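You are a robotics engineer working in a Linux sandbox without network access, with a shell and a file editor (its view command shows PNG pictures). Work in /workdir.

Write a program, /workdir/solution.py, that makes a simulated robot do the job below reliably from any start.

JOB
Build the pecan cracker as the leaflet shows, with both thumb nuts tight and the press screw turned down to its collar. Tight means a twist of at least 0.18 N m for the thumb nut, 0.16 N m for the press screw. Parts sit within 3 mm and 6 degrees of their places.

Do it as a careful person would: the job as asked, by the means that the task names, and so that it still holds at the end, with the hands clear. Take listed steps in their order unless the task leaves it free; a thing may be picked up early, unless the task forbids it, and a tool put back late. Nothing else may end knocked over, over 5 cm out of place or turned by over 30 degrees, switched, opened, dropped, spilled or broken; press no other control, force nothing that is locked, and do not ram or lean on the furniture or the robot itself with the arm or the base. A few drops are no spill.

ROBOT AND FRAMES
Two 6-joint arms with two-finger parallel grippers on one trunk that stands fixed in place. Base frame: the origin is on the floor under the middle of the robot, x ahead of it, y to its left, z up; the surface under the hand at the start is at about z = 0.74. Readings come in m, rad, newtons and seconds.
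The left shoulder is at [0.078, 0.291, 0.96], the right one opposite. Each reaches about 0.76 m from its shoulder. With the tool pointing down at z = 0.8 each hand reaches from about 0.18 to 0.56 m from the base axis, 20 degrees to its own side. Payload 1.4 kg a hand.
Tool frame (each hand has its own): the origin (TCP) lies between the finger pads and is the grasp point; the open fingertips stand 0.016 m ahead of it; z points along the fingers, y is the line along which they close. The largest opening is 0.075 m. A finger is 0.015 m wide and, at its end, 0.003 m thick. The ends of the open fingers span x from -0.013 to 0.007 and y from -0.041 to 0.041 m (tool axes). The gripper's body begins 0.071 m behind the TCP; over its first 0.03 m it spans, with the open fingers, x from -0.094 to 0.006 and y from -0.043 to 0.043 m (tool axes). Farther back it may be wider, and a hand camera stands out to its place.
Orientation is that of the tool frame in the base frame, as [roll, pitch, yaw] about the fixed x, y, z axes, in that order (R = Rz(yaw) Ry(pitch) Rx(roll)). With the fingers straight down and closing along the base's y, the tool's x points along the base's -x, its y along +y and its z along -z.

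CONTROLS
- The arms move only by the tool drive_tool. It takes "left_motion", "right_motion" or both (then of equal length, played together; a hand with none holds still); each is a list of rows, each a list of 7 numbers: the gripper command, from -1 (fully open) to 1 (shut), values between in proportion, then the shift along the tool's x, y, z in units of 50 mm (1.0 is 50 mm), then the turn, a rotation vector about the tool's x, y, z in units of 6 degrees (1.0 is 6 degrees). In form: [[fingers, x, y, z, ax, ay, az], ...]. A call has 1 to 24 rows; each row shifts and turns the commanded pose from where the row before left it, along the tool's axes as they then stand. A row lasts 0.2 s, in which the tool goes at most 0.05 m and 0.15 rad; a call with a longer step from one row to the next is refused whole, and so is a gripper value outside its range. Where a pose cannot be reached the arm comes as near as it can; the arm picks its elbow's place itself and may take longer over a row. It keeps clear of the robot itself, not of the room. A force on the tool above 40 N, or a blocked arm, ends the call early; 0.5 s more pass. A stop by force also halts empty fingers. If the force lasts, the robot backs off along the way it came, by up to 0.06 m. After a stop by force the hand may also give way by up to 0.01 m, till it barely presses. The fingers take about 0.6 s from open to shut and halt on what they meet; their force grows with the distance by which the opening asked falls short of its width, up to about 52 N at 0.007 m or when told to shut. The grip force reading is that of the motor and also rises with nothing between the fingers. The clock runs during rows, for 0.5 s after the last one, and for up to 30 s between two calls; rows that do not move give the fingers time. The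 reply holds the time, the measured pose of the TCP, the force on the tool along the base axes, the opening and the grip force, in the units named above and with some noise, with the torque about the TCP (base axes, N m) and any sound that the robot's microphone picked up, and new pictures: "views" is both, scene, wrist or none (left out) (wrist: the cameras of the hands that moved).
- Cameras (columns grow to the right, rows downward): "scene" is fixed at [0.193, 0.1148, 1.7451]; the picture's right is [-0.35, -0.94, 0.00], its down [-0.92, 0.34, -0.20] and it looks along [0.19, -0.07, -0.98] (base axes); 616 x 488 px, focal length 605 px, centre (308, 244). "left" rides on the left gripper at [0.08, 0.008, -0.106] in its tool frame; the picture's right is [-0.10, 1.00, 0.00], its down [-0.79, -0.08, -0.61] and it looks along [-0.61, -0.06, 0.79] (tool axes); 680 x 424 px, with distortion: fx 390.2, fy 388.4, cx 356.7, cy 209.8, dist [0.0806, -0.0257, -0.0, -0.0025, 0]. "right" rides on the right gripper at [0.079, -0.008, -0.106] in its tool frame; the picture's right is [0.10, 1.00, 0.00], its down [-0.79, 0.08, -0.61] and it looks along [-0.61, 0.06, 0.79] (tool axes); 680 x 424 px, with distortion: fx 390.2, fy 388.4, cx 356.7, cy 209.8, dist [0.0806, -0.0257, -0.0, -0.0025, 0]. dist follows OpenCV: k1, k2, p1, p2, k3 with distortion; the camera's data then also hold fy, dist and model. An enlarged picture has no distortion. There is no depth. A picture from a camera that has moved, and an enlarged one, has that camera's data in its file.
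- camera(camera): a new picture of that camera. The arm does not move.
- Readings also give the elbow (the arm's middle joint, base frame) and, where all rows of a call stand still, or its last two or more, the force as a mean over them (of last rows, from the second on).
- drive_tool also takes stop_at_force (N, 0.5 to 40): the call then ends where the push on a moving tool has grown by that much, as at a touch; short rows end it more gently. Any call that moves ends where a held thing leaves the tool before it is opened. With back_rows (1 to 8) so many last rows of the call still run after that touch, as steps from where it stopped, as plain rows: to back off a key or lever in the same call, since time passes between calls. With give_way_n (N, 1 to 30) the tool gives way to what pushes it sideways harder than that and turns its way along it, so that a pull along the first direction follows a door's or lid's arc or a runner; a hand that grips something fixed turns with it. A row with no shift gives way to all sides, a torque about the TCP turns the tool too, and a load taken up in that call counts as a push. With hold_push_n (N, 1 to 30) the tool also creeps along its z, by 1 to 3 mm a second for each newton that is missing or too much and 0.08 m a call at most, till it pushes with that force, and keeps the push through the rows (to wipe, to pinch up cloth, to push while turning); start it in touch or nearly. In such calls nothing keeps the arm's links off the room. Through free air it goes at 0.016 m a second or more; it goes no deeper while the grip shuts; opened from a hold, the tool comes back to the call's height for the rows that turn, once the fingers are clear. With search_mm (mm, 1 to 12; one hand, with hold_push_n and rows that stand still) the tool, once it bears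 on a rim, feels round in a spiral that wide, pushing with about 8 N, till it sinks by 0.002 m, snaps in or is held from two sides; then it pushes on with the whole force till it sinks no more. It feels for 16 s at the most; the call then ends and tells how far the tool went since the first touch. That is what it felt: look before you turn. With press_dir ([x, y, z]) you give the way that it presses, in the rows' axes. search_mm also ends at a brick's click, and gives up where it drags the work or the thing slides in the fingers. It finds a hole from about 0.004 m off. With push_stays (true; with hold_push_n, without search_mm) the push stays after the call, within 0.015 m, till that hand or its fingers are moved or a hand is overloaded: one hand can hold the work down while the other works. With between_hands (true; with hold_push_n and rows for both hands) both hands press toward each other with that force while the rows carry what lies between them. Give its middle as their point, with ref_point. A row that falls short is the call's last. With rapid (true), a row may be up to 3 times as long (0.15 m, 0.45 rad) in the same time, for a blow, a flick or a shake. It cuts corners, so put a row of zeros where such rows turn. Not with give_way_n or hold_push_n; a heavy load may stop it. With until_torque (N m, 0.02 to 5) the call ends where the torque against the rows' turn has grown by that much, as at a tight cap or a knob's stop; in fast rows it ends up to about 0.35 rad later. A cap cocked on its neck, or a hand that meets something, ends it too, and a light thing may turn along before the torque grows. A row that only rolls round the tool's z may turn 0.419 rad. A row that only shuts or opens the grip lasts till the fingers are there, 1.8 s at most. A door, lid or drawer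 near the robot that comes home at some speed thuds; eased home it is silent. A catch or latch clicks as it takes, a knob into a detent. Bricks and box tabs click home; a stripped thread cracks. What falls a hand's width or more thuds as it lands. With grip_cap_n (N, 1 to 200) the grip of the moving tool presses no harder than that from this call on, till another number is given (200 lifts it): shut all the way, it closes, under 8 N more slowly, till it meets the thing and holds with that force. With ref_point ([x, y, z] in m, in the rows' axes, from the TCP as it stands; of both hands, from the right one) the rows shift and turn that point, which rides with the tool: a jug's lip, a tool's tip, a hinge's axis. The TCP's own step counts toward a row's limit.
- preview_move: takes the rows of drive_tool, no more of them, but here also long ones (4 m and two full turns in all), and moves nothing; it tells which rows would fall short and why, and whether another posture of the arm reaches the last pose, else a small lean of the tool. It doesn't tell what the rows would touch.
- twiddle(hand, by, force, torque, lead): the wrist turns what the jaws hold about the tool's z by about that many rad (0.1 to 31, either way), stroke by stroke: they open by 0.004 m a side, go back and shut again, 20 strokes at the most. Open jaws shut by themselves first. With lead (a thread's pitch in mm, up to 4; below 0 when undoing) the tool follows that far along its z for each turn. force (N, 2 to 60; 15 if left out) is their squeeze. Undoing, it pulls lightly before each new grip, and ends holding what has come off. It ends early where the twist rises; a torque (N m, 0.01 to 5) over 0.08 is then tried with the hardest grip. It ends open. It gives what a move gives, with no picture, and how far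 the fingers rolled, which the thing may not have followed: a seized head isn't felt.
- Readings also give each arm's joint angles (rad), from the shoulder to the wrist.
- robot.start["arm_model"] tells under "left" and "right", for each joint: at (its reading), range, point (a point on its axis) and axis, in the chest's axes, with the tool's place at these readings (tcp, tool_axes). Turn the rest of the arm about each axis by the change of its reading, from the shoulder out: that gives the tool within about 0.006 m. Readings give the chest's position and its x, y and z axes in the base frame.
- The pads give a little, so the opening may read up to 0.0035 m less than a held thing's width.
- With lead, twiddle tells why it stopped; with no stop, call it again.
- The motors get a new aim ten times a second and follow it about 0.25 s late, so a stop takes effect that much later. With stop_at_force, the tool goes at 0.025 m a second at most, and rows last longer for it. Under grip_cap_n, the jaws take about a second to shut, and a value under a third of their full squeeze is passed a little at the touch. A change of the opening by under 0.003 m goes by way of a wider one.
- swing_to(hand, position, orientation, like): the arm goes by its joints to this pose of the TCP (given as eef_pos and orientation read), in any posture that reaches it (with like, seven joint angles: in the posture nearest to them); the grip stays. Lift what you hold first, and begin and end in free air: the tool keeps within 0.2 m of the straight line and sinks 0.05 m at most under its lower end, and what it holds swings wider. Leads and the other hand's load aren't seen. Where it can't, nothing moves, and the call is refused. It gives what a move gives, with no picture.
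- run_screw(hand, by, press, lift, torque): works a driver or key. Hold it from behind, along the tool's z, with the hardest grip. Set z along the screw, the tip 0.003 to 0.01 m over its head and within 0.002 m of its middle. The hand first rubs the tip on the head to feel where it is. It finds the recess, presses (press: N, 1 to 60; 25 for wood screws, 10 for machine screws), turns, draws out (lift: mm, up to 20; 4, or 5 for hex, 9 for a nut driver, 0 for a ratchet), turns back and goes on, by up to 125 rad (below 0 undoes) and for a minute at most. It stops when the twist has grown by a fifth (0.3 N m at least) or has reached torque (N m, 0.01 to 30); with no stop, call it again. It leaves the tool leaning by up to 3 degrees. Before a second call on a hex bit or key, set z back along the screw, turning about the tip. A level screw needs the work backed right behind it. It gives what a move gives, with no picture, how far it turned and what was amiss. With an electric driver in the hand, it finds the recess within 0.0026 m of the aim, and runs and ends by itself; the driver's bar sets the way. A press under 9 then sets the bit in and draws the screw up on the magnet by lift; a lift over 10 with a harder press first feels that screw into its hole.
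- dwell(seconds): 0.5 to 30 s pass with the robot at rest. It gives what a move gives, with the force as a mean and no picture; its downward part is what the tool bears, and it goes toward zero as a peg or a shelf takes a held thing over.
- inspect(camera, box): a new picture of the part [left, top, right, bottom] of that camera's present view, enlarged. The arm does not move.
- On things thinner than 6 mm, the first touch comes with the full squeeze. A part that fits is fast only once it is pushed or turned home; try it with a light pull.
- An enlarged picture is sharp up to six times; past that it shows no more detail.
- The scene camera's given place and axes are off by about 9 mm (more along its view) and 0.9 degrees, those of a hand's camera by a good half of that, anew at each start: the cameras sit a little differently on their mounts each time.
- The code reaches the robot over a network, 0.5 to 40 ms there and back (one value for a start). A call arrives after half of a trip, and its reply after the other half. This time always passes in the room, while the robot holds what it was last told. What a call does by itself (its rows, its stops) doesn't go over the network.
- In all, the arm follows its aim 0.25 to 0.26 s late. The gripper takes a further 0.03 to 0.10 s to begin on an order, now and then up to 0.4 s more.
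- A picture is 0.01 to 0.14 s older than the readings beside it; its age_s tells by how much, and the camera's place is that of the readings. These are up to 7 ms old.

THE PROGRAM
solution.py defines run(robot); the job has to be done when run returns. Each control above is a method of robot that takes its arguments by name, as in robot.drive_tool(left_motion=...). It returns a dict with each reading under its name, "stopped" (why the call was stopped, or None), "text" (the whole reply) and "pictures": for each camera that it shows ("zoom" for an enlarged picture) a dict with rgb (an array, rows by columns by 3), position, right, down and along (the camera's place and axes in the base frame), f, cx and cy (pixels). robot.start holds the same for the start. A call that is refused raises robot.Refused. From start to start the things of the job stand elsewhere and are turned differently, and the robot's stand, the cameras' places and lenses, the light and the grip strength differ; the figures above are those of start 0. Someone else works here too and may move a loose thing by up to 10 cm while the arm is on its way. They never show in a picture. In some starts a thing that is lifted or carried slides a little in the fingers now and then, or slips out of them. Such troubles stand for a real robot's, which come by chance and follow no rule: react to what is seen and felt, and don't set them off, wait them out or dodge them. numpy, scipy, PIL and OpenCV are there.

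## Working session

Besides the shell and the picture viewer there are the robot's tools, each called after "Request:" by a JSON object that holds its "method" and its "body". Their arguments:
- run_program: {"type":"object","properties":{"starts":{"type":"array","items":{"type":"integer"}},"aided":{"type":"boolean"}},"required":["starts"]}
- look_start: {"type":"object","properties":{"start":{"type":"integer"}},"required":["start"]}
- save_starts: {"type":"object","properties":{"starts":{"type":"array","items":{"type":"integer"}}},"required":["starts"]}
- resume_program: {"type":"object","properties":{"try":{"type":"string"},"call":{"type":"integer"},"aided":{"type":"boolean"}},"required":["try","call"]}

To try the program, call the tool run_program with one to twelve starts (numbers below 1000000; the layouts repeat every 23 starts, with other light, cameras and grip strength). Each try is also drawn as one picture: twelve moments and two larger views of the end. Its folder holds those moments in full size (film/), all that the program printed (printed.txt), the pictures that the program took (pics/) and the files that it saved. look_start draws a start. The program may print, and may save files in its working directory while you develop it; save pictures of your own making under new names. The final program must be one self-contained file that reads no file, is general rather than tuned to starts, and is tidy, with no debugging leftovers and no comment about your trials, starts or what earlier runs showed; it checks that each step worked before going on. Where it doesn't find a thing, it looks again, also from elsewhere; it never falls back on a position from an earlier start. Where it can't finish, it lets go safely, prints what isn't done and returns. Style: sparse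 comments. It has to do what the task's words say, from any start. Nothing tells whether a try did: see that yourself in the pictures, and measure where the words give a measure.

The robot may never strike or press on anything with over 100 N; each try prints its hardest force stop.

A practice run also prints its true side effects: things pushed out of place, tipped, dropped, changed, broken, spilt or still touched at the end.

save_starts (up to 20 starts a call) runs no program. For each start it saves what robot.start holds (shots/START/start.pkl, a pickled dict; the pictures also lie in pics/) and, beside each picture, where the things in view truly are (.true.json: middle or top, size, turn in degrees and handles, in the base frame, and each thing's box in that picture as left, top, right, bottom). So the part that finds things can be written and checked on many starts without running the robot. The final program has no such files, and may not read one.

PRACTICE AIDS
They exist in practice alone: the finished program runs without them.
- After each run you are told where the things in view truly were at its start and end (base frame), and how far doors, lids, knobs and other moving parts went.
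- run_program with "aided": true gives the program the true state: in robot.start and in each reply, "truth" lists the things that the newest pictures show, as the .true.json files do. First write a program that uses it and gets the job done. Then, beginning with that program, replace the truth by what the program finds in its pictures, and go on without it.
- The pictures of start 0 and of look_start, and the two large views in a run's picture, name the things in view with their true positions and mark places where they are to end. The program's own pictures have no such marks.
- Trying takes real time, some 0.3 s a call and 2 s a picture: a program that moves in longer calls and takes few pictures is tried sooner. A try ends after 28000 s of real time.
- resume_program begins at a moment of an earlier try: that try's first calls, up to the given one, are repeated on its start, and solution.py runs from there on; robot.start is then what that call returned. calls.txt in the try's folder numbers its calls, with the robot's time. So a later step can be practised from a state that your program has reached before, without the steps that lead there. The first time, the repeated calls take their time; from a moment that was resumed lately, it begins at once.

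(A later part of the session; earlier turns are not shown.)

```bash
cd /workdir/dev; cat d_plan.py
```

```text
# ---------------------------------------------------------------- the room and the choice of grips

@dataclass(eq=False)
class Thing:
    shape: type
    pose: np.ndarray
    eye: Eye = None
    sure: bool = True

    @property
    def error(self):
        return self.eye.ERROR

    @property
    def middle(self):
        return waist(self.shape, self.pose)

    @property
    def stands(self):
        return tilt_of(self.pose) < 0.1


class Trunk:
    """The robot's own deck and shoulder, about the point under a shoulder."""
    solids = [box(0.25, 0.8, 0.7, 0.858, -0.145), can(0.06, 0.86, 1.0)]


def hand_balls(width):
    """Balls (x, y, z, radius) that cover the hand and its camera, in the tool's frame."""
    balls = [(0.087, 0, -0.114, 0.017)] + [(-0.044, 0, z, 0.034) for z in (-0.12, -0.16, -0.2)]
    for z, front in ((0.016, -0.007), (0.005, -0.018), (-0.01, -0.035), (-0.025, -0.06), (-0.04, -0.085),
                     (-0.057, -0.094), (-0.09, -0.094)):
        outer = width / 2 + min(0.009 - 0.316 * z, 0.028)
        across = np.linspace(0, outer, 5) if z == -0.057 else (width / 2, outer)
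        along = np.linspace(front, 0.0065, 2 + int(-front / 0.012))
        balls += [(x, s * y, z, 0) for x in along for y in across for s in (-1, 1)]
    return np.array(balls)


class Room:
    """What stands where. Fitted parts are kept in the base's frame, loose things in the room's."""
    XS, YS = np.arange(0.46, 0.8, 0.01), np.arange(-0.5, 0.6, 0.01)

    def __init__(self, belief):
        self.belief, self.loose, self.fitted, self.has_base = belief, [], [], False
        self.upset = set()
        self.bare = self.pale = np.zeros((len(self.YS), len(self.XS)), bool)
        self.wall = np.full(len(self.YS), 2.0)

    @property
    def strays(self):
        """The shapes that may have fallen, and so may lie anywhere and anyhow."""
        return {shape for shape in self.upset if self.missing(shape)}

    def parts(self, without=None):
        return [(t.shape, self.belief.base() @ t.pose) for t in self.fitted if t is not without]

    def cracker(self, without=None):
        return [(Base, self.belief.base())] * self.has_base + self.parts(without)

    def standing(self, without=None):
        return self.cracker(without) + [(t.shape, t.pose) for t in self.loose if t is not without]

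    def around(self, arm, without=None):
        return self.standing(without) + [(Trunk, shift(*arm.shoulder))]

    def hides(self, arm, T, point, without=None):
        """Whether something stands between a point and the camera of a hand at T."""
        lens = apply(T, arm.mount[:3, 3])
        return any(crosses(apply(inv(pose), [point + 0.25 * (lens - point)]), apply(inv(pose), lens), solid, 0.01)[0]
                   for shape, pose in self.around(arm, without) for solid in shape.solids)

    def top(self):
        return max([self.belief.table + Base.height] + [highest(*thing) for thing in self.standing()])

    def all(self, shape):
        return [t for t in self.loose if t.shape is shape]

    def seated(self, shape, x):
        return next((t for t in self.fitted if t.shape is shape and abs(t.pose[0, 3] - x) < 0.01), None)

    def missing(self, shape):
        return (2 if shape is Nut else 1) - sum(t.shape is shape for t in self.fitted) - (shape is Base and self.has_base)

    def known(self, shape):
        return sum(t.sure for t in self.all(shape))

    def mimics(self, thing, point):
        """Whether a sighting is just that of a fitted part at a point, taken for something else."""
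        return (norm(in_line(thing.eye.camera()[:3, 3], thing.middle, point[2]) - point) < 0.014
                and not (thing.sure and thing.middle[2] > point[2] + 0.008))

    def enter(self, thing):
        """Notes a thing, in place of what was thought to be there and of its own older sightings."""
        def apart(other):
            return norm(other.middle[:2] - thing.middle[:2])
        if any(self.mimics(thing, apply(pose, (shape.height - 0.005) * UP)) for shape, pose in self.parts()):
            return
        if thing.sure or self.known(thing.shape) < self.missing(thing.shape):
            self.loose = [t for t in self.loose if apart(t) > 0.015 + t.error or t.sure > thing.sure]
            same = self.all(thing.shape)
            if same and len(same) >= self.missing(thing.shape):
                self.loose.remove(min(same, key=lambda t: (t.sure, apart(t))))
            self.loose.append(thing)

    def explains(self, shapes, guess, eye):
        """Whether a suspect is just a thing that is known as well or better, a piece of one, or print on the leaflet."""
        lens, point = eye.camera()[:3, 3], waist(shapes[0], guess)
        for t in self.loose:
            apart = norm(in_line(lens, point, t.middle[2]) - t.middle)
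            if t.sure and t.shape in shapes and t.error <= eye.ERROR and apart < 0.6 * t.shape.radius + eye.ERROR / 2:
                return True
            if t.sure and t.shape is Bridge and Nut in shapes and apart < 0.02:
                return True
        if self.strays & set(shapes) and point[0] > np.interp(point[1], self.YS, self.wall) + 0.02:
            return True
        return self.has_base and self.off_base(point) < 0 and (shapes == [Bridge] or not self.strays & set(shapes))

    def off_base(self, point):
        return distance(apply(inv(self.belief.base()), [point]) * [1, 1, 0] + 0.008 * UP, Base.solids[0])[0]

    def guesses(self, shape, lens, point, yaw):
        """The poses that a stray may have if it is seen in line with a point."""
        table = self.belief.table
        near = [z for z in {Base.PLATE, shape.REST} if self.off_base(in_line(lens, point, table + z + shape.WAIST)) < 0.03]
        return [(shape, pose) for z in (0, *near)
                for pose in lies(shape, shape.LIES + LEANS * (z > 0), lens, point, yaw, table + z)]

    def note_ground(self, colours):
        """Far table that shows paper and never wood lies behind the foot of the leaflet."""
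        cells = np.stack(np.broadcast_arrays(self.XS, self.YS[:, None], colours.table), -1)
        self.bare, self.pale = self.bare | colours.at(colours.wood, cells), self.pale | colours.at(colours.pale, cells)
        covered = grow(opened(self.pale & ~self.bare, 3), 3)
        self.wall = np.where(covered.any(1), self.XS[covered.argmax(1)], 2.0)

    def nearness(self, arm, X, radii=0, without=None):
        """A cost for how near some balls come to anything; infinite where they would touch."""
        cost = 0.0
        for shape, pose in self.around(arm, without):
            if shape is Trunk or norm(pose[:2, 3] - X[:, :2].mean(0)) < 0.2 + shape.radius:
                P = apply(inv(pose), X)
                for solid in shape.solids:
                    free = np.min(distance(P, solid) - radii)
                    if free < (-Block.CORNERS if shape is Block else 0.001):
                        return np.inf
                    cost += (0.018 / (max(free, 0) + 0.005)) ** 2 - 3000 * min(free, 0)
        return cost + min(max(self.overreach(X, radii) + 0.02, 0) / 0.012, 3) ** 2

    def overreach(self, X, radii):
        """How far some balls reach past the leaflet's face."""
        return np.max(X[:, 0] + radii - np.interp(X[:, 1], self.YS, self.wall) - 0.36 * (X[:, 2] - self.belief.table))

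    def crowding(self, arm, q, T, balls, without=None):
        """A cost for a pose of the hand and of the wrist's motor. The table is no higher than the thing to be taken."""
        tool, axes, points = arm.chain.frames(q)
        motor = apply(inv(tool), points[4] + np.outer([0, 0.045], axes[4]))
        balls = np.vstack([balls, np.c_[motor, [0.037] * 2]])
        X = apply(T, balls[:, :3])
        level = min(self.belief.table, lowest(without.shape, without.pose) if without in self.loose else np.inf)
        if np.min(X[:, 2] - balls[:, 3] + 0.05 * balls[:, 2]) < level + 0.002:
            return np.inf
        return self.nearness(arm, X, balls[:, 3], without) + 2.0 * self.hides(arm, T, T[:3, 3], without)

    def lets_pass(self, arm, T, balls):
        """Whether a hand at T is clear of all that is known, and above what may have been overlooked."""
        q, X = arm.solve(T), apply(T, balls[:, :3])
        unseen = Block.height if self.known(Screw) or arm.holds is Screw else Screw.height
        return (q is not None and np.min(X[:, 2] - balls[:, 3]) > self.belief.table + unseen - 0.005
                and self.overreach(X, balls[:, 3]) < 0 and self.crowding(arm, q, T, balls) < np.inf)

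    def free_spots(self):
        """Places on the table where a part can be put down; first those that are roomy and between the arms."""
        def merit(spot):
            gaps = [norm(spot[:2] - pose[:2, 3]) - shape.radius for shape, pose in self.standing()]
            return min([0.11, *gaps]) - 0.2 * abs(spot[1])
        spots = [np.array([x, y, self.belief.table]) for x in (0.3, 0.34, 0.38, 0.42) for y in np.arange(-0.18, 0.33, 0.04)]
        return sorted(spots, key=merit, reverse=True)


def bearing(arm, point):
    return math.atan2(point[1] - arm.shoulder[1], point[0] - arm.shoulder[0])


def rolls(shape, pose):
    """Whether a part can only be righted by rolling it over, in a shallow grip."""
    return shape is Bridge and tilt_of(pose) > 0.6


def grip_pose(shape, pose, heading, pitch):
    """The tool's pose when it holds a part."""
    R, point = hand_axes(heading, pitch), waist(shape, pose)
    low = max(-(R @ [x, 0, 0.007])[2] for x in (-0.007, 0.0065))
    point[2] = max(point[2], low + (pose[2, 3] + shape.HOLD if tilt_of(pose) < 0.3 else lowest(shape, pose) + 0.004))
    if rolls(shape, pose):
        point[2] = low + highest(shape, pose) - 0.007
    return rigid(R, point - R @ [0, 0, 0.009])


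def raised(arm, T, z, reach=np.inf):
    """T lifted to a height and drawn in to a reach, leaning as little as need be."""
    way, out = bearing(arm, T[:3, 3]), min(norm(T[:2, 3] - arm.shoulder), reach)
    place = np.r_[arm.shoulder + out * rz(way)[:2, 0], max(z, T[2, 3])]
    for lean in sorted(np.arange(-0.6, 0.9, 0.05), key=abs):
        U = rigid(rot(-lean * rz(way)[:, 1]) @ T[:3, :3], place)
        if arm.solve(U) is not None:
            return U
    raise Trouble(f'the {arm.side} arm cannot rise there')


def looking(arm, point, R, height):
    """A pose with the given axes whose camera, `height` over a point, sees it below the fingertips."""
    ray = R @ arm.lens()[:3, :3] @ [0, -0.26, 1]
    return rigid(R, point + ray * height / min(ray[2], -0.35) - R @ arm.lens()[:3, 3])


@dataclass
class Grip:
    cost: float
    arm: Arm
    pitch: float
    take: float
    put: float
    sweep: float = 0.0


class Planner:
    """Chooses the arm and the hand's pitch and headings, for carrying a part and for turning it."""
    STEP, STEEP = rad([10, 30])
    PITCHES = rad([14, 7, 0, -8, 21, 28, 35, 41])

    def __init__(self, scout):
        self.scout, self.arms, self.room = scout, scout.arms, scout.room

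    def cost(self, arm, thing, pose, heading, pitch, balls, slide=0.0):
        return self.unease(arm, grip_pose(thing.shape, pose, heading, pitch), balls, thing, slide)

    def unease(self, arm, T, balls, thing=None, slide=0.0):
        """A cost for a pose of the hand, which also needs reach to spare above it."""
        q, above = arm.solve(T, 0.1), arm.solve(shift(z=0.035 + slide) @ T, 0.06)
        if q is None or above is None:
            return np.inf
        spare = np.r_[q - arm.chain.limits[:, 0], arm.chain.limits[:, 1] - q].min()
        return (self.room.crowding(arm, q, T, balls, thing) + (0.12 / spare) ** 2 + (0.35 / (above[2] - Arm.STRAIGHT)) ** 2
                + 0.15 * wrap(heading_of(T) - bearing(arm, T[:3, 3])) ** 2)

    def lean(self, pitch):
        off = pitch - self.PITCHES[0]
        return 4 * off ** 2 + 60 * max(off, 0) ** 4

    def round(self, arm, pose):
        return bearing(arm, pose[:3, 3]) + self.STEP * np.arange(-11, 12)

    def sweeps(self, arm, thing, pose, pitch, slide=0.0):
        """The arcs over which the hand can turn a threaded part: cost, first heading and angle.
        A steep hand strays from a long arc."""
        balls, headings = hand_balls(thing.shape.OPEN - 0.006), self.round(arm, pose)
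        costs = np.array([self.cost(arm, thing, pose, h, pitch, balls, slide) for h in headings])
        return [(costs[i - n:i + 1].max() + 3 * (18 / n - 1), headings[i], n * self.STEP)
                for n in (6, 9, 12, 15, 18)[:2 if pitch > self.STEEP else 5] for i in range(n, len(headings))]

    def reachable(self, arm, shape, pose, pitch, *headings):
        self.scout.make_way(arm)
        poses = [grip_pose(shape, pose, h, pitch) for h in headings]
        return arm.passes([arm.solve(T) for T in (raised(arm, poses[0], self.room.top() + 0.05), *poses)])

    def best(self, grips, tests):
        """The cheapest grip that the robot's own check lets pass."""
        verdicts = {}
        for grip in sorted((g for g in grips if g.cost < np.inf), key=lambda g: g.cost):
            for k, (shape, pose, headings) in enumerate(tests(grip)):
                key = k, grip.arm.side, grip.pitch, headings
                if key not in verdicts:
                    verdicts[key] = self.reachable(grip.arm, shape, pose, grip.pitch, *headings)
                if not verdicts[key]:
                    break
            else:
                return grip
            if len(verdicts) > 40:
                break
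        return None

    def grips(self, thing, goal, threads):
        shape, grips, slide = thing.shape, [], thing.shape.TOUCH - thing.shape.REST - 0.005
        wide, narrow = hand_balls(shape.OPEN), hand_balls(shape.WIDTH + 0.01)
        for arm, pitch in itertools.product(self.arms, self.PITCHES):
            headings = self.round(arm, thing.pose)
            if shape is Screw:
                headings = yaw_of(thing.pose) + shape.period * np.arange(6)
            takes = [(self.cost(arm, thing, thing.pose, h, pitch, wide) + self.lean(pitch), h) for h in headings]
            takes = [take for take in takes if take[0] < np.inf]
            if shape is Bridge:
                for (cost, h), flip in itertools.product(takes, (0, np.pi)):
                    put = h - yaw_of(thing.pose) + yaw_of(goal) + flip
                    cost += self.cost(arm, thing, goal, put, pitch, narrow, slide) + 1.5 * math.cos(put - yaw_of(goal)) ** 2
                    grips.append(Grip(cost, arm, pitch, h, put))
            elif takes:
                puts = self.sweeps(arm, thing, goal, pitch, slide) if threads else [
                    (self.cost(arm, thing, goal, h, pitch, narrow, slide), h, 0) for h in self.round(arm, goal)]
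                grips += [Grip(a + b, arm, pitch, take, put, sweep)
                          for a, take in sorted(takes)[:6] for b, put, sweep in sorted(puts)[:8]]
        return [grip for grip in grips if grip.cost < np.inf]

    def carrying(self, thing, goal, threads):
        return self.best(self.grips(thing, goal, threads),
                         lambda g: [(thing.shape, thing.pose, (g.take,)), (thing.shape, goal, (g.put, g.put - g.sweep))])

    def rightings(self, thing):
        """Grips on a fallen part; good ones let the hand swing it far toward upright."""
        shape, pose, tilt, grips = thing.shape, thing.pose, tilt_of(thing.pose), []
        rolled, balls = rolls(shape, pose), hand_balls(shape.OPEN)
        least, most = rad([-48, 62] if shape is Screw and tilt < 2 else [-32, 48])
        for arm, pitch in itertools.product(self.arms, rad(np.arange(-32, 49, 8))):
            for heading in self.round(arm, pose):
                ahead, across = rz(heading)[:, :2].T
                skew = abs(across @ pose[:3, 0 if rolled else 2])
                swing = pitch - least if ahead @ pose[:3, 2] < 0 else most - pitch
                if skew < 0.35:
                    cost = self.cost(arm, thing, pose, heading, pitch, balls) + (skew / 0.1) ** 2 + pitch ** 2
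                    cost += 4 * pitch ** 2 if rolled else 15 * max(tilt - swing, 0)
                    grips.append(Grip(cost, arm, pitch, heading, heading))
        return [grip for grip in grips if grip.cost < np.inf]

    def righting(self, thing):
        grip = self.best(self.rightings(thing), lambda g: [(thing.shape, thing.pose, (g.take,))])
        if not grip:
            raise Trouble(f'the {thing.shape.name} is out of reach')
        return grip

    def place_aside(self, arm):
        """A pose on a free spot for the held part, as near upright as the hand can bring it."""
        shape, tool, balls = arm.holds, arm.pose(), hand_balls(arm.width + 0.008)
        held, spots = tool @ arm.hold, self.room.free_spots()[:5]
        axis = held[:3, 0] if rolls(shape, held) else tool[:3, 1]
        turns = sorted((rot(a * axis) @ held[:3, :3] for a in rad(np.arange(-100, 101, 5))), key=tilt_of)
        turns[0] = rot(np.cross(turns[0][:, 2], UP)) @ turns[0] if tilt_of(turns[0]) < 0.35 else turns[0]
        for R in turns:
            if shape is Screw and 0.02 < tilt_of(R) < 1.2:
                continue
            places = [resting(shape, rz(a) @ R, spot) for spot in spots for a in rad(np.arange(0, 360, 20))]
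            costs = [self.unease(arm, place @ inv(arm.hold), balls) for place in places]
            costs = [cost + 3 * self.room.nearness(arm, apply(place, corners(shape))) if cost < np.inf else cost
                     for cost, place in zip(costs, places)]
            if min(costs) < np.inf:
                return places[np.argmin(costs)]
        raise Trouble(f'there is no room to put the {shape.name} down')

    def turning(self, thing, pose):
        grips = [Grip(cost + self.lean(pitch) + 0.5 * arm.parked, arm, pitch, first, first, sweep)
                 for arm, pitch in itertools.product(self.arms, self.PITCHES)
                 for cost, first, sweep in self.sweeps(arm, thing, pose, pitch)
                 if thing.shape is not Screw or abs(wrap(sweep, Screw.period)) < 0.01]
        return self.best(grips, lambda g: [(thing.shape, pose, (g.put, g.put - g.sweep))])
```

```bash
cd /workdir/dev; sed -n 1,310p e_job.py
```

```text
# ---------------------------------------------------------------- finding things

class Scout:
    """Moves the hands through free air and keeps the map of the room true."""
    STANDING = [0.01, 0.01, 0.004, 0.006, 0.006, 0.2]
    UPENDED = [0.01, 0.01, 0.004, 0.04, 0.04, 0.2]
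    FALLEN = [0.005, 0.005, 0.005, 0.2, 0.2, 0.2]
    HELD = [0.003, 0.003, 0.003, 0.05, 0.05, 0.1]
    FITTED = [0.0015, 0.0015, 0.004, 0.03, 0.03, 0.2]
    GOOD, VAGUE = 0.55, 0.02
    # Survey stations: x, y, z, heading, pitch. The right arm takes their mirror images.
    TOUR = [(0.34, 0.3, 1.02, -0.5, 0.1), (0.22, 0.3, 0.97, 0, -0.2), (0.22, 0.08, 0.97, 0, -0.2),
            (0.34, 0.2, 1.02, 0.5, 0.1), (0.42, 0.2, 1.02, -1, 0.2), (0.46, 0.1, 1.02, 0, 0.3),
            (0.46, 0.34, 1.02, 0, 0.3), (0.34, 0.3, 1.02, 1, 0.1)]
    # Calibration views of the base: turn, pitch, side lean.
    DANCE = [(0, 0.15, 0), (-0.6, 0.1, 0.15), (-1.2, 0, -0.2), (-0.4, -0.1, -0.2),
             (0.5, 0.25, 0.2), (1.2, 0, 0.15), (0.6, -0.1, -0.1), (0.1, 0.3, 0)]

    def __init__(self, robot):
        self.rig = Rig(robot)
        self.belief, self.arms = self.rig.belief, list(self.rig.arms.values())
        self.room, self.calibrated = Room(self.belief), []

    def ceiling(self, arm):
        return self.room.top() + Fingers.END + 0.03 + (arm.holds.HOLD if arm.holds else 0)

    def rise(self, arm):
        if arm.pose()[2, 3] < self.ceiling(arm) - 0.008:
            arm.glide(raised(arm, arm.pose(), self.ceiling(arm)), 0.012)

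    def skim(self, arm, way, last):
        """Follows a way as far below it as things allow, so that a part that slips does not fall far.
        It ends at most `last` below."""
        held = apply(arm.hold, corners(arm.holds))
        balls = np.vstack([hand_balls(arm.width), np.pad(held, ((0, 0), (0, 1)))]) + [0, 0, 0, 0.025]
        poses = [arm.expected(q) for q in way]
        drops = np.array([max(itertools.takewhile(lambda d: self.room.lets_pass(arm, shift(z=-d) @ T, balls),
                                                  np.arange(0, 0.2, 0.01)), default=0) for T in poses])
        drops[-1] = np.clip(last, 0, drops[-1])
        along = np.cumsum([0] + [norm(gap(B, A) * np.repeat([1, 0.08], 3)) for A, B in zip(poses, poses[1:])])
        drops = np.min(drops + 1.5 * (np.abs(along - along[:, None]) - 0.02).clip(0), 1)
        poses = [shift(z=-d) @ T for d, T in zip(drops, poses)]
        arm.glide(poses[0], 0.012)
        arm.trace(poses[1:])

    def fly(self, arm, goal):
        """Goes over everything to a pose, keeping away from the far side of the table."""
        z = self.ceiling(arm)
        low = arm.holds and arm.pose()[2, 3] < z - 0.04
        if not low:
            self.rise(arm)
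        here = arm.pose()
        stations = [raised(arm, T, z, 0.44) for T in (here, goal) if norm(T[:2, 3] - arm.shoulder) > 0.46
                    and abs(bearing(arm, goal[:3, 3]) - bearing(arm, here[:3, 3])) > 0.2]
        stations = [arm.solve(T) for T in (*stations, raised(arm, goal, z))]
        if low:
            self.skim(arm, arm.route(arm.solve(raised(arm, here, z)), *stations), z - goal[2, 3])
        else:
            arm.swing(*stations)
        if goal[2, 3] < z and norm(gap(goal, arm.pose())[:2]) < 0.02:
            arm.glide(goal, 0.012)
        if norm(gap(goal, arm.pose())[:3]) > 0.025:
            raise Trouble(f'the {arm.side} arm did not get there')

    def park(self, arm):
        if not arm.parked:
            side = np.sign(arm.shoulder[1])
            self.fly(arm, rigid(hand_axes(0.8 * side), (0.22, 0.47 * side, 0.96)))
            arm.parked = True

    def make_way(self, arm):
        for other in self.arms:
            if other is not arm:
                self.park(other)

    def travel(self, arm, goal):
        self.make_way(arm)
        self.fly(arm, goal)

    def vantage(self, arm, point, heading, without=None):
        """A pose from which the hand's camera has a free view of a point, or None."""
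        for turn, pitch in itertools.product((heading, bearing(arm, point), 0), rad([0, 10, -10, 20, -20, 30, 40])):
            R = hand_axes(turn, pitch)
            T = looking(arm, point, R, self.ceiling(arm) + (R @ arm.mount[:3, 3])[2] - point[2])
            if arm.solve(T) is not None and not self.room.hides(arm, T, point, without):
                return T
        return None

    def overlook(self, arm, point, heading, without=None):
        T = self.vantage(arm, point, heading, without)
        if T is None:
            raise Trouble(f'the {arm.side} hand finds no place to look from')
        self.travel(arm, T)

    def examine(self, eye, view, guesses, spans, spread=None):
        """Which of the guessed shapes is about at its guessed pose, and where exactly; None if none is."""
        camera, kinds = eye.camera(), {}
        for (shape, guess), span in itertools.product(guesses, spans):
            up = guess[2, 2]
            free = spread or (self.STANDING if up > 0.995 else self.UPENDED if up < -0.995 else self.FALLEN)
            fit = match(view, shape, inv(camera) @ guess, free, (8, 6, 4, 3, 2), span, None, shape.TURNS[0])
            kinds.setdefault((shape, round(up, 1)), []).append(fit)
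        rough = [(shape, fit) for (shape, _), fits in kinds.items()
                 for fit in sorted(fits, key=Fit.evidence, reverse=True)[:1 + len(fits) // 8]]
        shape, best = max(rough, key=lambda r: r[1].merit())
        if best.merit() > (0.45 if len(guesses) > 9 else 0.2):
            rough = [r for r in rough if r[1].merit() > 0.6 * best.merit()]
            shape, best = refine(eye.zoom(view, shape, best.M), rough)
            if best.merit() > self.GOOD:
                return Thing(shape, camera @ best.M, eye, len(guesses) < 10 or best.score > 0.75 and best.seen > 70)
        return None

    def identify(self, eye, view, shapes, guess, span, strays=()):
        """Finds a loose thing near a guess; for strays the guess only tells where to look."""
        sighting = eye.camera()[:3, 3], waist(shapes[0], guess), yaw_of(guess)
        guesses = [g for shape in shapes
                   for g in (self.room.guesses(shape, *sighting) if shape in strays else [(shape, guess)])]
        thing = self.examine(eye, view, guesses, [span] + [span + 0.015] * (shapes == [Bridge] and Bridge in strays))
        if thing and thing.stands:
            thing.pose = shift(*thing.middle) @ rigid(rz(yaw_of(thing.pose)), -thing.shape.WAIST * UP)
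        return thing

    def survey(self, eye, view=None):
        """Notes all that a camera sees. Without the base to go by, a hand's camera looks only for that."""
        room, view = self.room, view or eye.view()
        adrift = eye in self.arms and not room.has_base
        view.blockers = eye.blockers([(Bush if shape is Bridge else shape, pose) for shape, pose in room.parts()])
        colours = Colours(view, eye.camera(), self.belief.table)
        view.blockers = eye.blockers(room.cracker())
        if not adrift:
            room.note_ground(colours)
        for shapes, guess in colours.suspects(room.strays):
            shapes = [shape for shape in shapes if room.missing(shape) and (shape is Base or not adrift)]
            if not shapes or room.explains(shapes, guess, eye):
                continue
            if Base in shapes:
                self.belief.place_base(guess)
                room.has_base = bool(self.sight(eye))
            elif Block in shapes:
                room.enter(Thing(Block, guess, eye))
            elif thing := self.identify(eye, view, shapes, guess, 0.012, room.strays):
                room.enter(thing)

    def stations(self, arms):
        """Poses to search from: round the cracker if a part may have fallen there, then all over the table."""
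        point = apply(self.belief.base(), 0.06 * UP)
        for arm, turn in itertools.product(arms, (0, -1.3, 1.3) if self.room.has_base and self.room.strays else ()):
            yield arm, self.vantage(arm, point, bearing(arm, point) + turn)
        for arm, (x, y, z, heading, pitch) in itertools.product(arms, self.TOUR):
            side = np.sign(arm.shoulder[1])
            yield arm, rigid(hand_axes(side * heading, pitch), (x, side * y, z))

    def seek(self, found):
        """Looks from one place after another until `found` holds."""
        if not found():
            for arm in self.arms:
                self.park(arm)
            self.survey(self.rig.scene)
        for arm, T in self.stations([arm for arm in self.arms if arm.holds] or self.arms):
            if found():
                break
            if T is not None:
                self.travel(arm, T)
                self.survey(arm)
        return found()

    def fit_base(self, view, camera, doubt):
        """The best fit of the base; the more its pose or the camera's is in doubt, the wider the search."""
        base = self.belief.base()
        fits = [match(view, Base, inv(camera) @ base, 4 * doubt, (4, 3, 2, 2))] if doubt[:3].max() < 0.002 else []
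        tilts, turns = ((0, -0.07, 0.07) if d > self.VAGUE else (0,) for d in (doubt[3:5].max(), doubt[5]))
        for a, b, c in sorted(itertools.product(tilts, tilts, turns), key=norm):
            if all(fit.score < (0.7 if len(turns) == 1 else 0.8) for fit in fits):
                start = inv(rigid(rot([a, b, 0]) @ camera[:3, :3], camera[:3, 3])) @ base @ rigid(rz(c))
                fits.append(match(view, Base, start, [0.01] * 3 + [0.05] * 3, (14, 10, 6, 4, 3, 2, 2), 3 * doubt[:2].max()))
        return max(fits, key=Fit.evidence)

    def sight(self, eye, view=None):
        """Learns from a picture of the base. Tells whether it was where it should be; None if that is unclear."""
        belief, view = self.belief, view or eye.view(self.room.parts())

        def miss(M):
            return lambda x: untwist(inv(M) @ inv(eye.camera(x)) @ belief.base(x))

        doubt = np.sqrt(np.diag(belief.spread(miss(inv(eye.camera()) @ belief.base()))))
        fit = self.fit_base(view, eye.camera(), doubt)
        if fit.seen < (60 if doubt[5] > self.VAGUE else 15 if fit.score > self.GOOD else 40) or 0.4 < fit.score <= self.GOOD:
            return None
        noise = np.linalg.inv(fit.info + 100 * np.eye(6)) + np.diag([1e-4] * 3 + [5e-4] * 3) ** 2
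        if doubt[3:5].max() > self.VAGUE and fit.score < 0.78:
            noise += np.diag(doubt / 2) ** 2
        return bool(fit.score > self.GOOD and belief.learn(miss(fit.M), noise, 60))

    def watch_base(self, arm):
        """Takes a good look at the base, which may have been moved. Returns the picture, or None if it is unclear."""
        view = arm.view(self.room.parts())
        there = self.sight(arm, view)
        if there is False:
            self.belief.place_base(self.belief.base())
            if not self.sight(arm, view):
                self.lose_base(arm)
        return None if there is None else view

    def lose_base(self, arm):
        self.room.has_base = False
        if arm not in self.calibrated:
            self.belief.forget(arm.side)
        raise Trouble('the base is not where it was')

    def calibrate(self, arm):
        """Looks at the base from several sides, to learn the errors of the joints and the camera."""
        views = []
        for turn, pitch, side in self.DANCE:
            point = apply(self.belief.base(), 0.04 * UP)
            for more in np.arange(0, 0.6, 0.1):
                R = rz(bearing(arm, point)) @ rot([0, -more, 0]) @ hand_axes(turn, pitch, side)
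                T = looking(arm, point, R, max(0.25, self.ceiling(arm) + (R @ arm.mount[:3, 3])[2] - point[2]))
                if arm.solve(T) is not None:
                    self.travel(arm, T)
                    if view := self.watch_base(arm):
                        views.append(view)
                        if len(views) > 3:
                            self.survey(arm, view)
                    break
        if len(views) < 2:
            self.lose_base(arm)
        arm.learn_fingers(views)
        self.calibrated.append(arm)

    def get_ready(self):
        if not self.seek(lambda: self.room.has_base):
            raise Lost('the base was not found')
        for arm in sorted(self.arms, key=lambda a: norm(a.shoulder - self.belief.base()[:2, 3])):
            if arm not in self.calibrated:
                self.calibrate(arm)


# ---------------------------------------------------------------- taking and putting down

class Porter(Scout):
    """Finds the loose parts, takes them and puts them down."""

    def __init__(self, robot):
        super().__init__(robot)
        self.planner, self.grip = Planner(self), None

    def confirm(self, arm, thing, heading):
        """Looks at a loose thing and its surroundings from above; it may have been moved."""
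        room = self.room
        self.overlook(arm, thing.middle, heading, thing)
        room.loose.remove(thing)
        view = arm.view(room.cracker())
        shapes = [Cup, Nut] if thing.shape in (Cup, Nut) and room.missing(Cup) else [thing.shape]
        seen = self.identify(arm, view, shapes, thing.pose, 0.01 + thing.error, room.strays)
        if seen:
            room.enter(seen)
        self.survey(arm, view)
        return seen if seen in room.all(thing.shape) else None

    def fetch(self, shape, goal):
        """Takes a part in a grip that can bring it to `goal`, if need be after moving and righting it.
        Returns the grip, or None if the part is there already."""
        self.grip = None
        for _ in range(8):
            for arm in self.arms:
                if arm.holds:
                    self.set_aside(arm)
            if not self.seek(lambda: self.room.known(shape)) and not self.room.all(shape):
                raise Lost(f'the {shape.name} was not found')
            thing = min(self.room.all(shape), key=lambda t: (not t.sure, norm(t.pose[:2, 3] - goal[:2, 3])))
            grips = self.planner.grips(thing, goal, shape.LEAD) if thing.stands else self.planner.rightings(thing)
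            grip = min(grips, key=lambda g: g.cost, default=None)
            arm = grip.arm if grip else min(self.arms, key=lambda a: norm(a.shoulder - thing.pose[:2, 3]))
            thing = self.confirm(arm, thing, grip.take if grip else bearing(arm, thing.pose[:3, 3]))
            if thing and thing.stands and norm(gap(thing.pose, goal)[:3] * [1, 1, 0.5]) < 0.003 and (
                    shape is not Bridge or abs(wrap(yaw_of(inv(goal) @ thing.pose), np.pi)) < 0.04):
                return self.room.loose.remove(thing)
            grip = thing and thing.stands and self.planner.carrying(thing, goal, shape.LEAD)
            if grip and (grip.pitch < Planner.STEEP or not shape.LEAD or shape in self.room.upset):
                self.pick(thing, grip)
                self.grip = grip
                return grip
            if thing:
                self.pick(thing, self.planner.righting(thing))
        raise Trouble(f'no grip on the {shape.name} leads to its place')

    def pick(self, thing, grip):
        arm, shape = grip.arm, thing.shape

        def tool(up):
            flats = wrap(grip.take - yaw_of(thing.pose), shape.period) if shape is Screw and thing.stands else 0
            return shift(z=up) @ grip_pose(shape, thing.pose, grip.take - flats, grip.pitch)

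        def hidden(T):
            return self.room.hides(arm, T, thing.middle, thing)

        def look(span):
            seen = self.identify(arm, arm.view(self.room.around(arm, thing)), [shape], thing.pose, span)
            if seen:
                thing.pose = seen.pose
            elif span:
                self.room.loose.remove(thing)
                raise Trouble(f'the {shape.name} is not where it was')

        clear = highest(shape, thing.pose) - tool(0)[2, 3] + Fingers.END + 0.013
        arm.fingers(shape.OPEN)
        if thing.eye is not arm or hidden(tool(clear)):
            self.overlook(arm, thing.middle, grip.take, thing)
```

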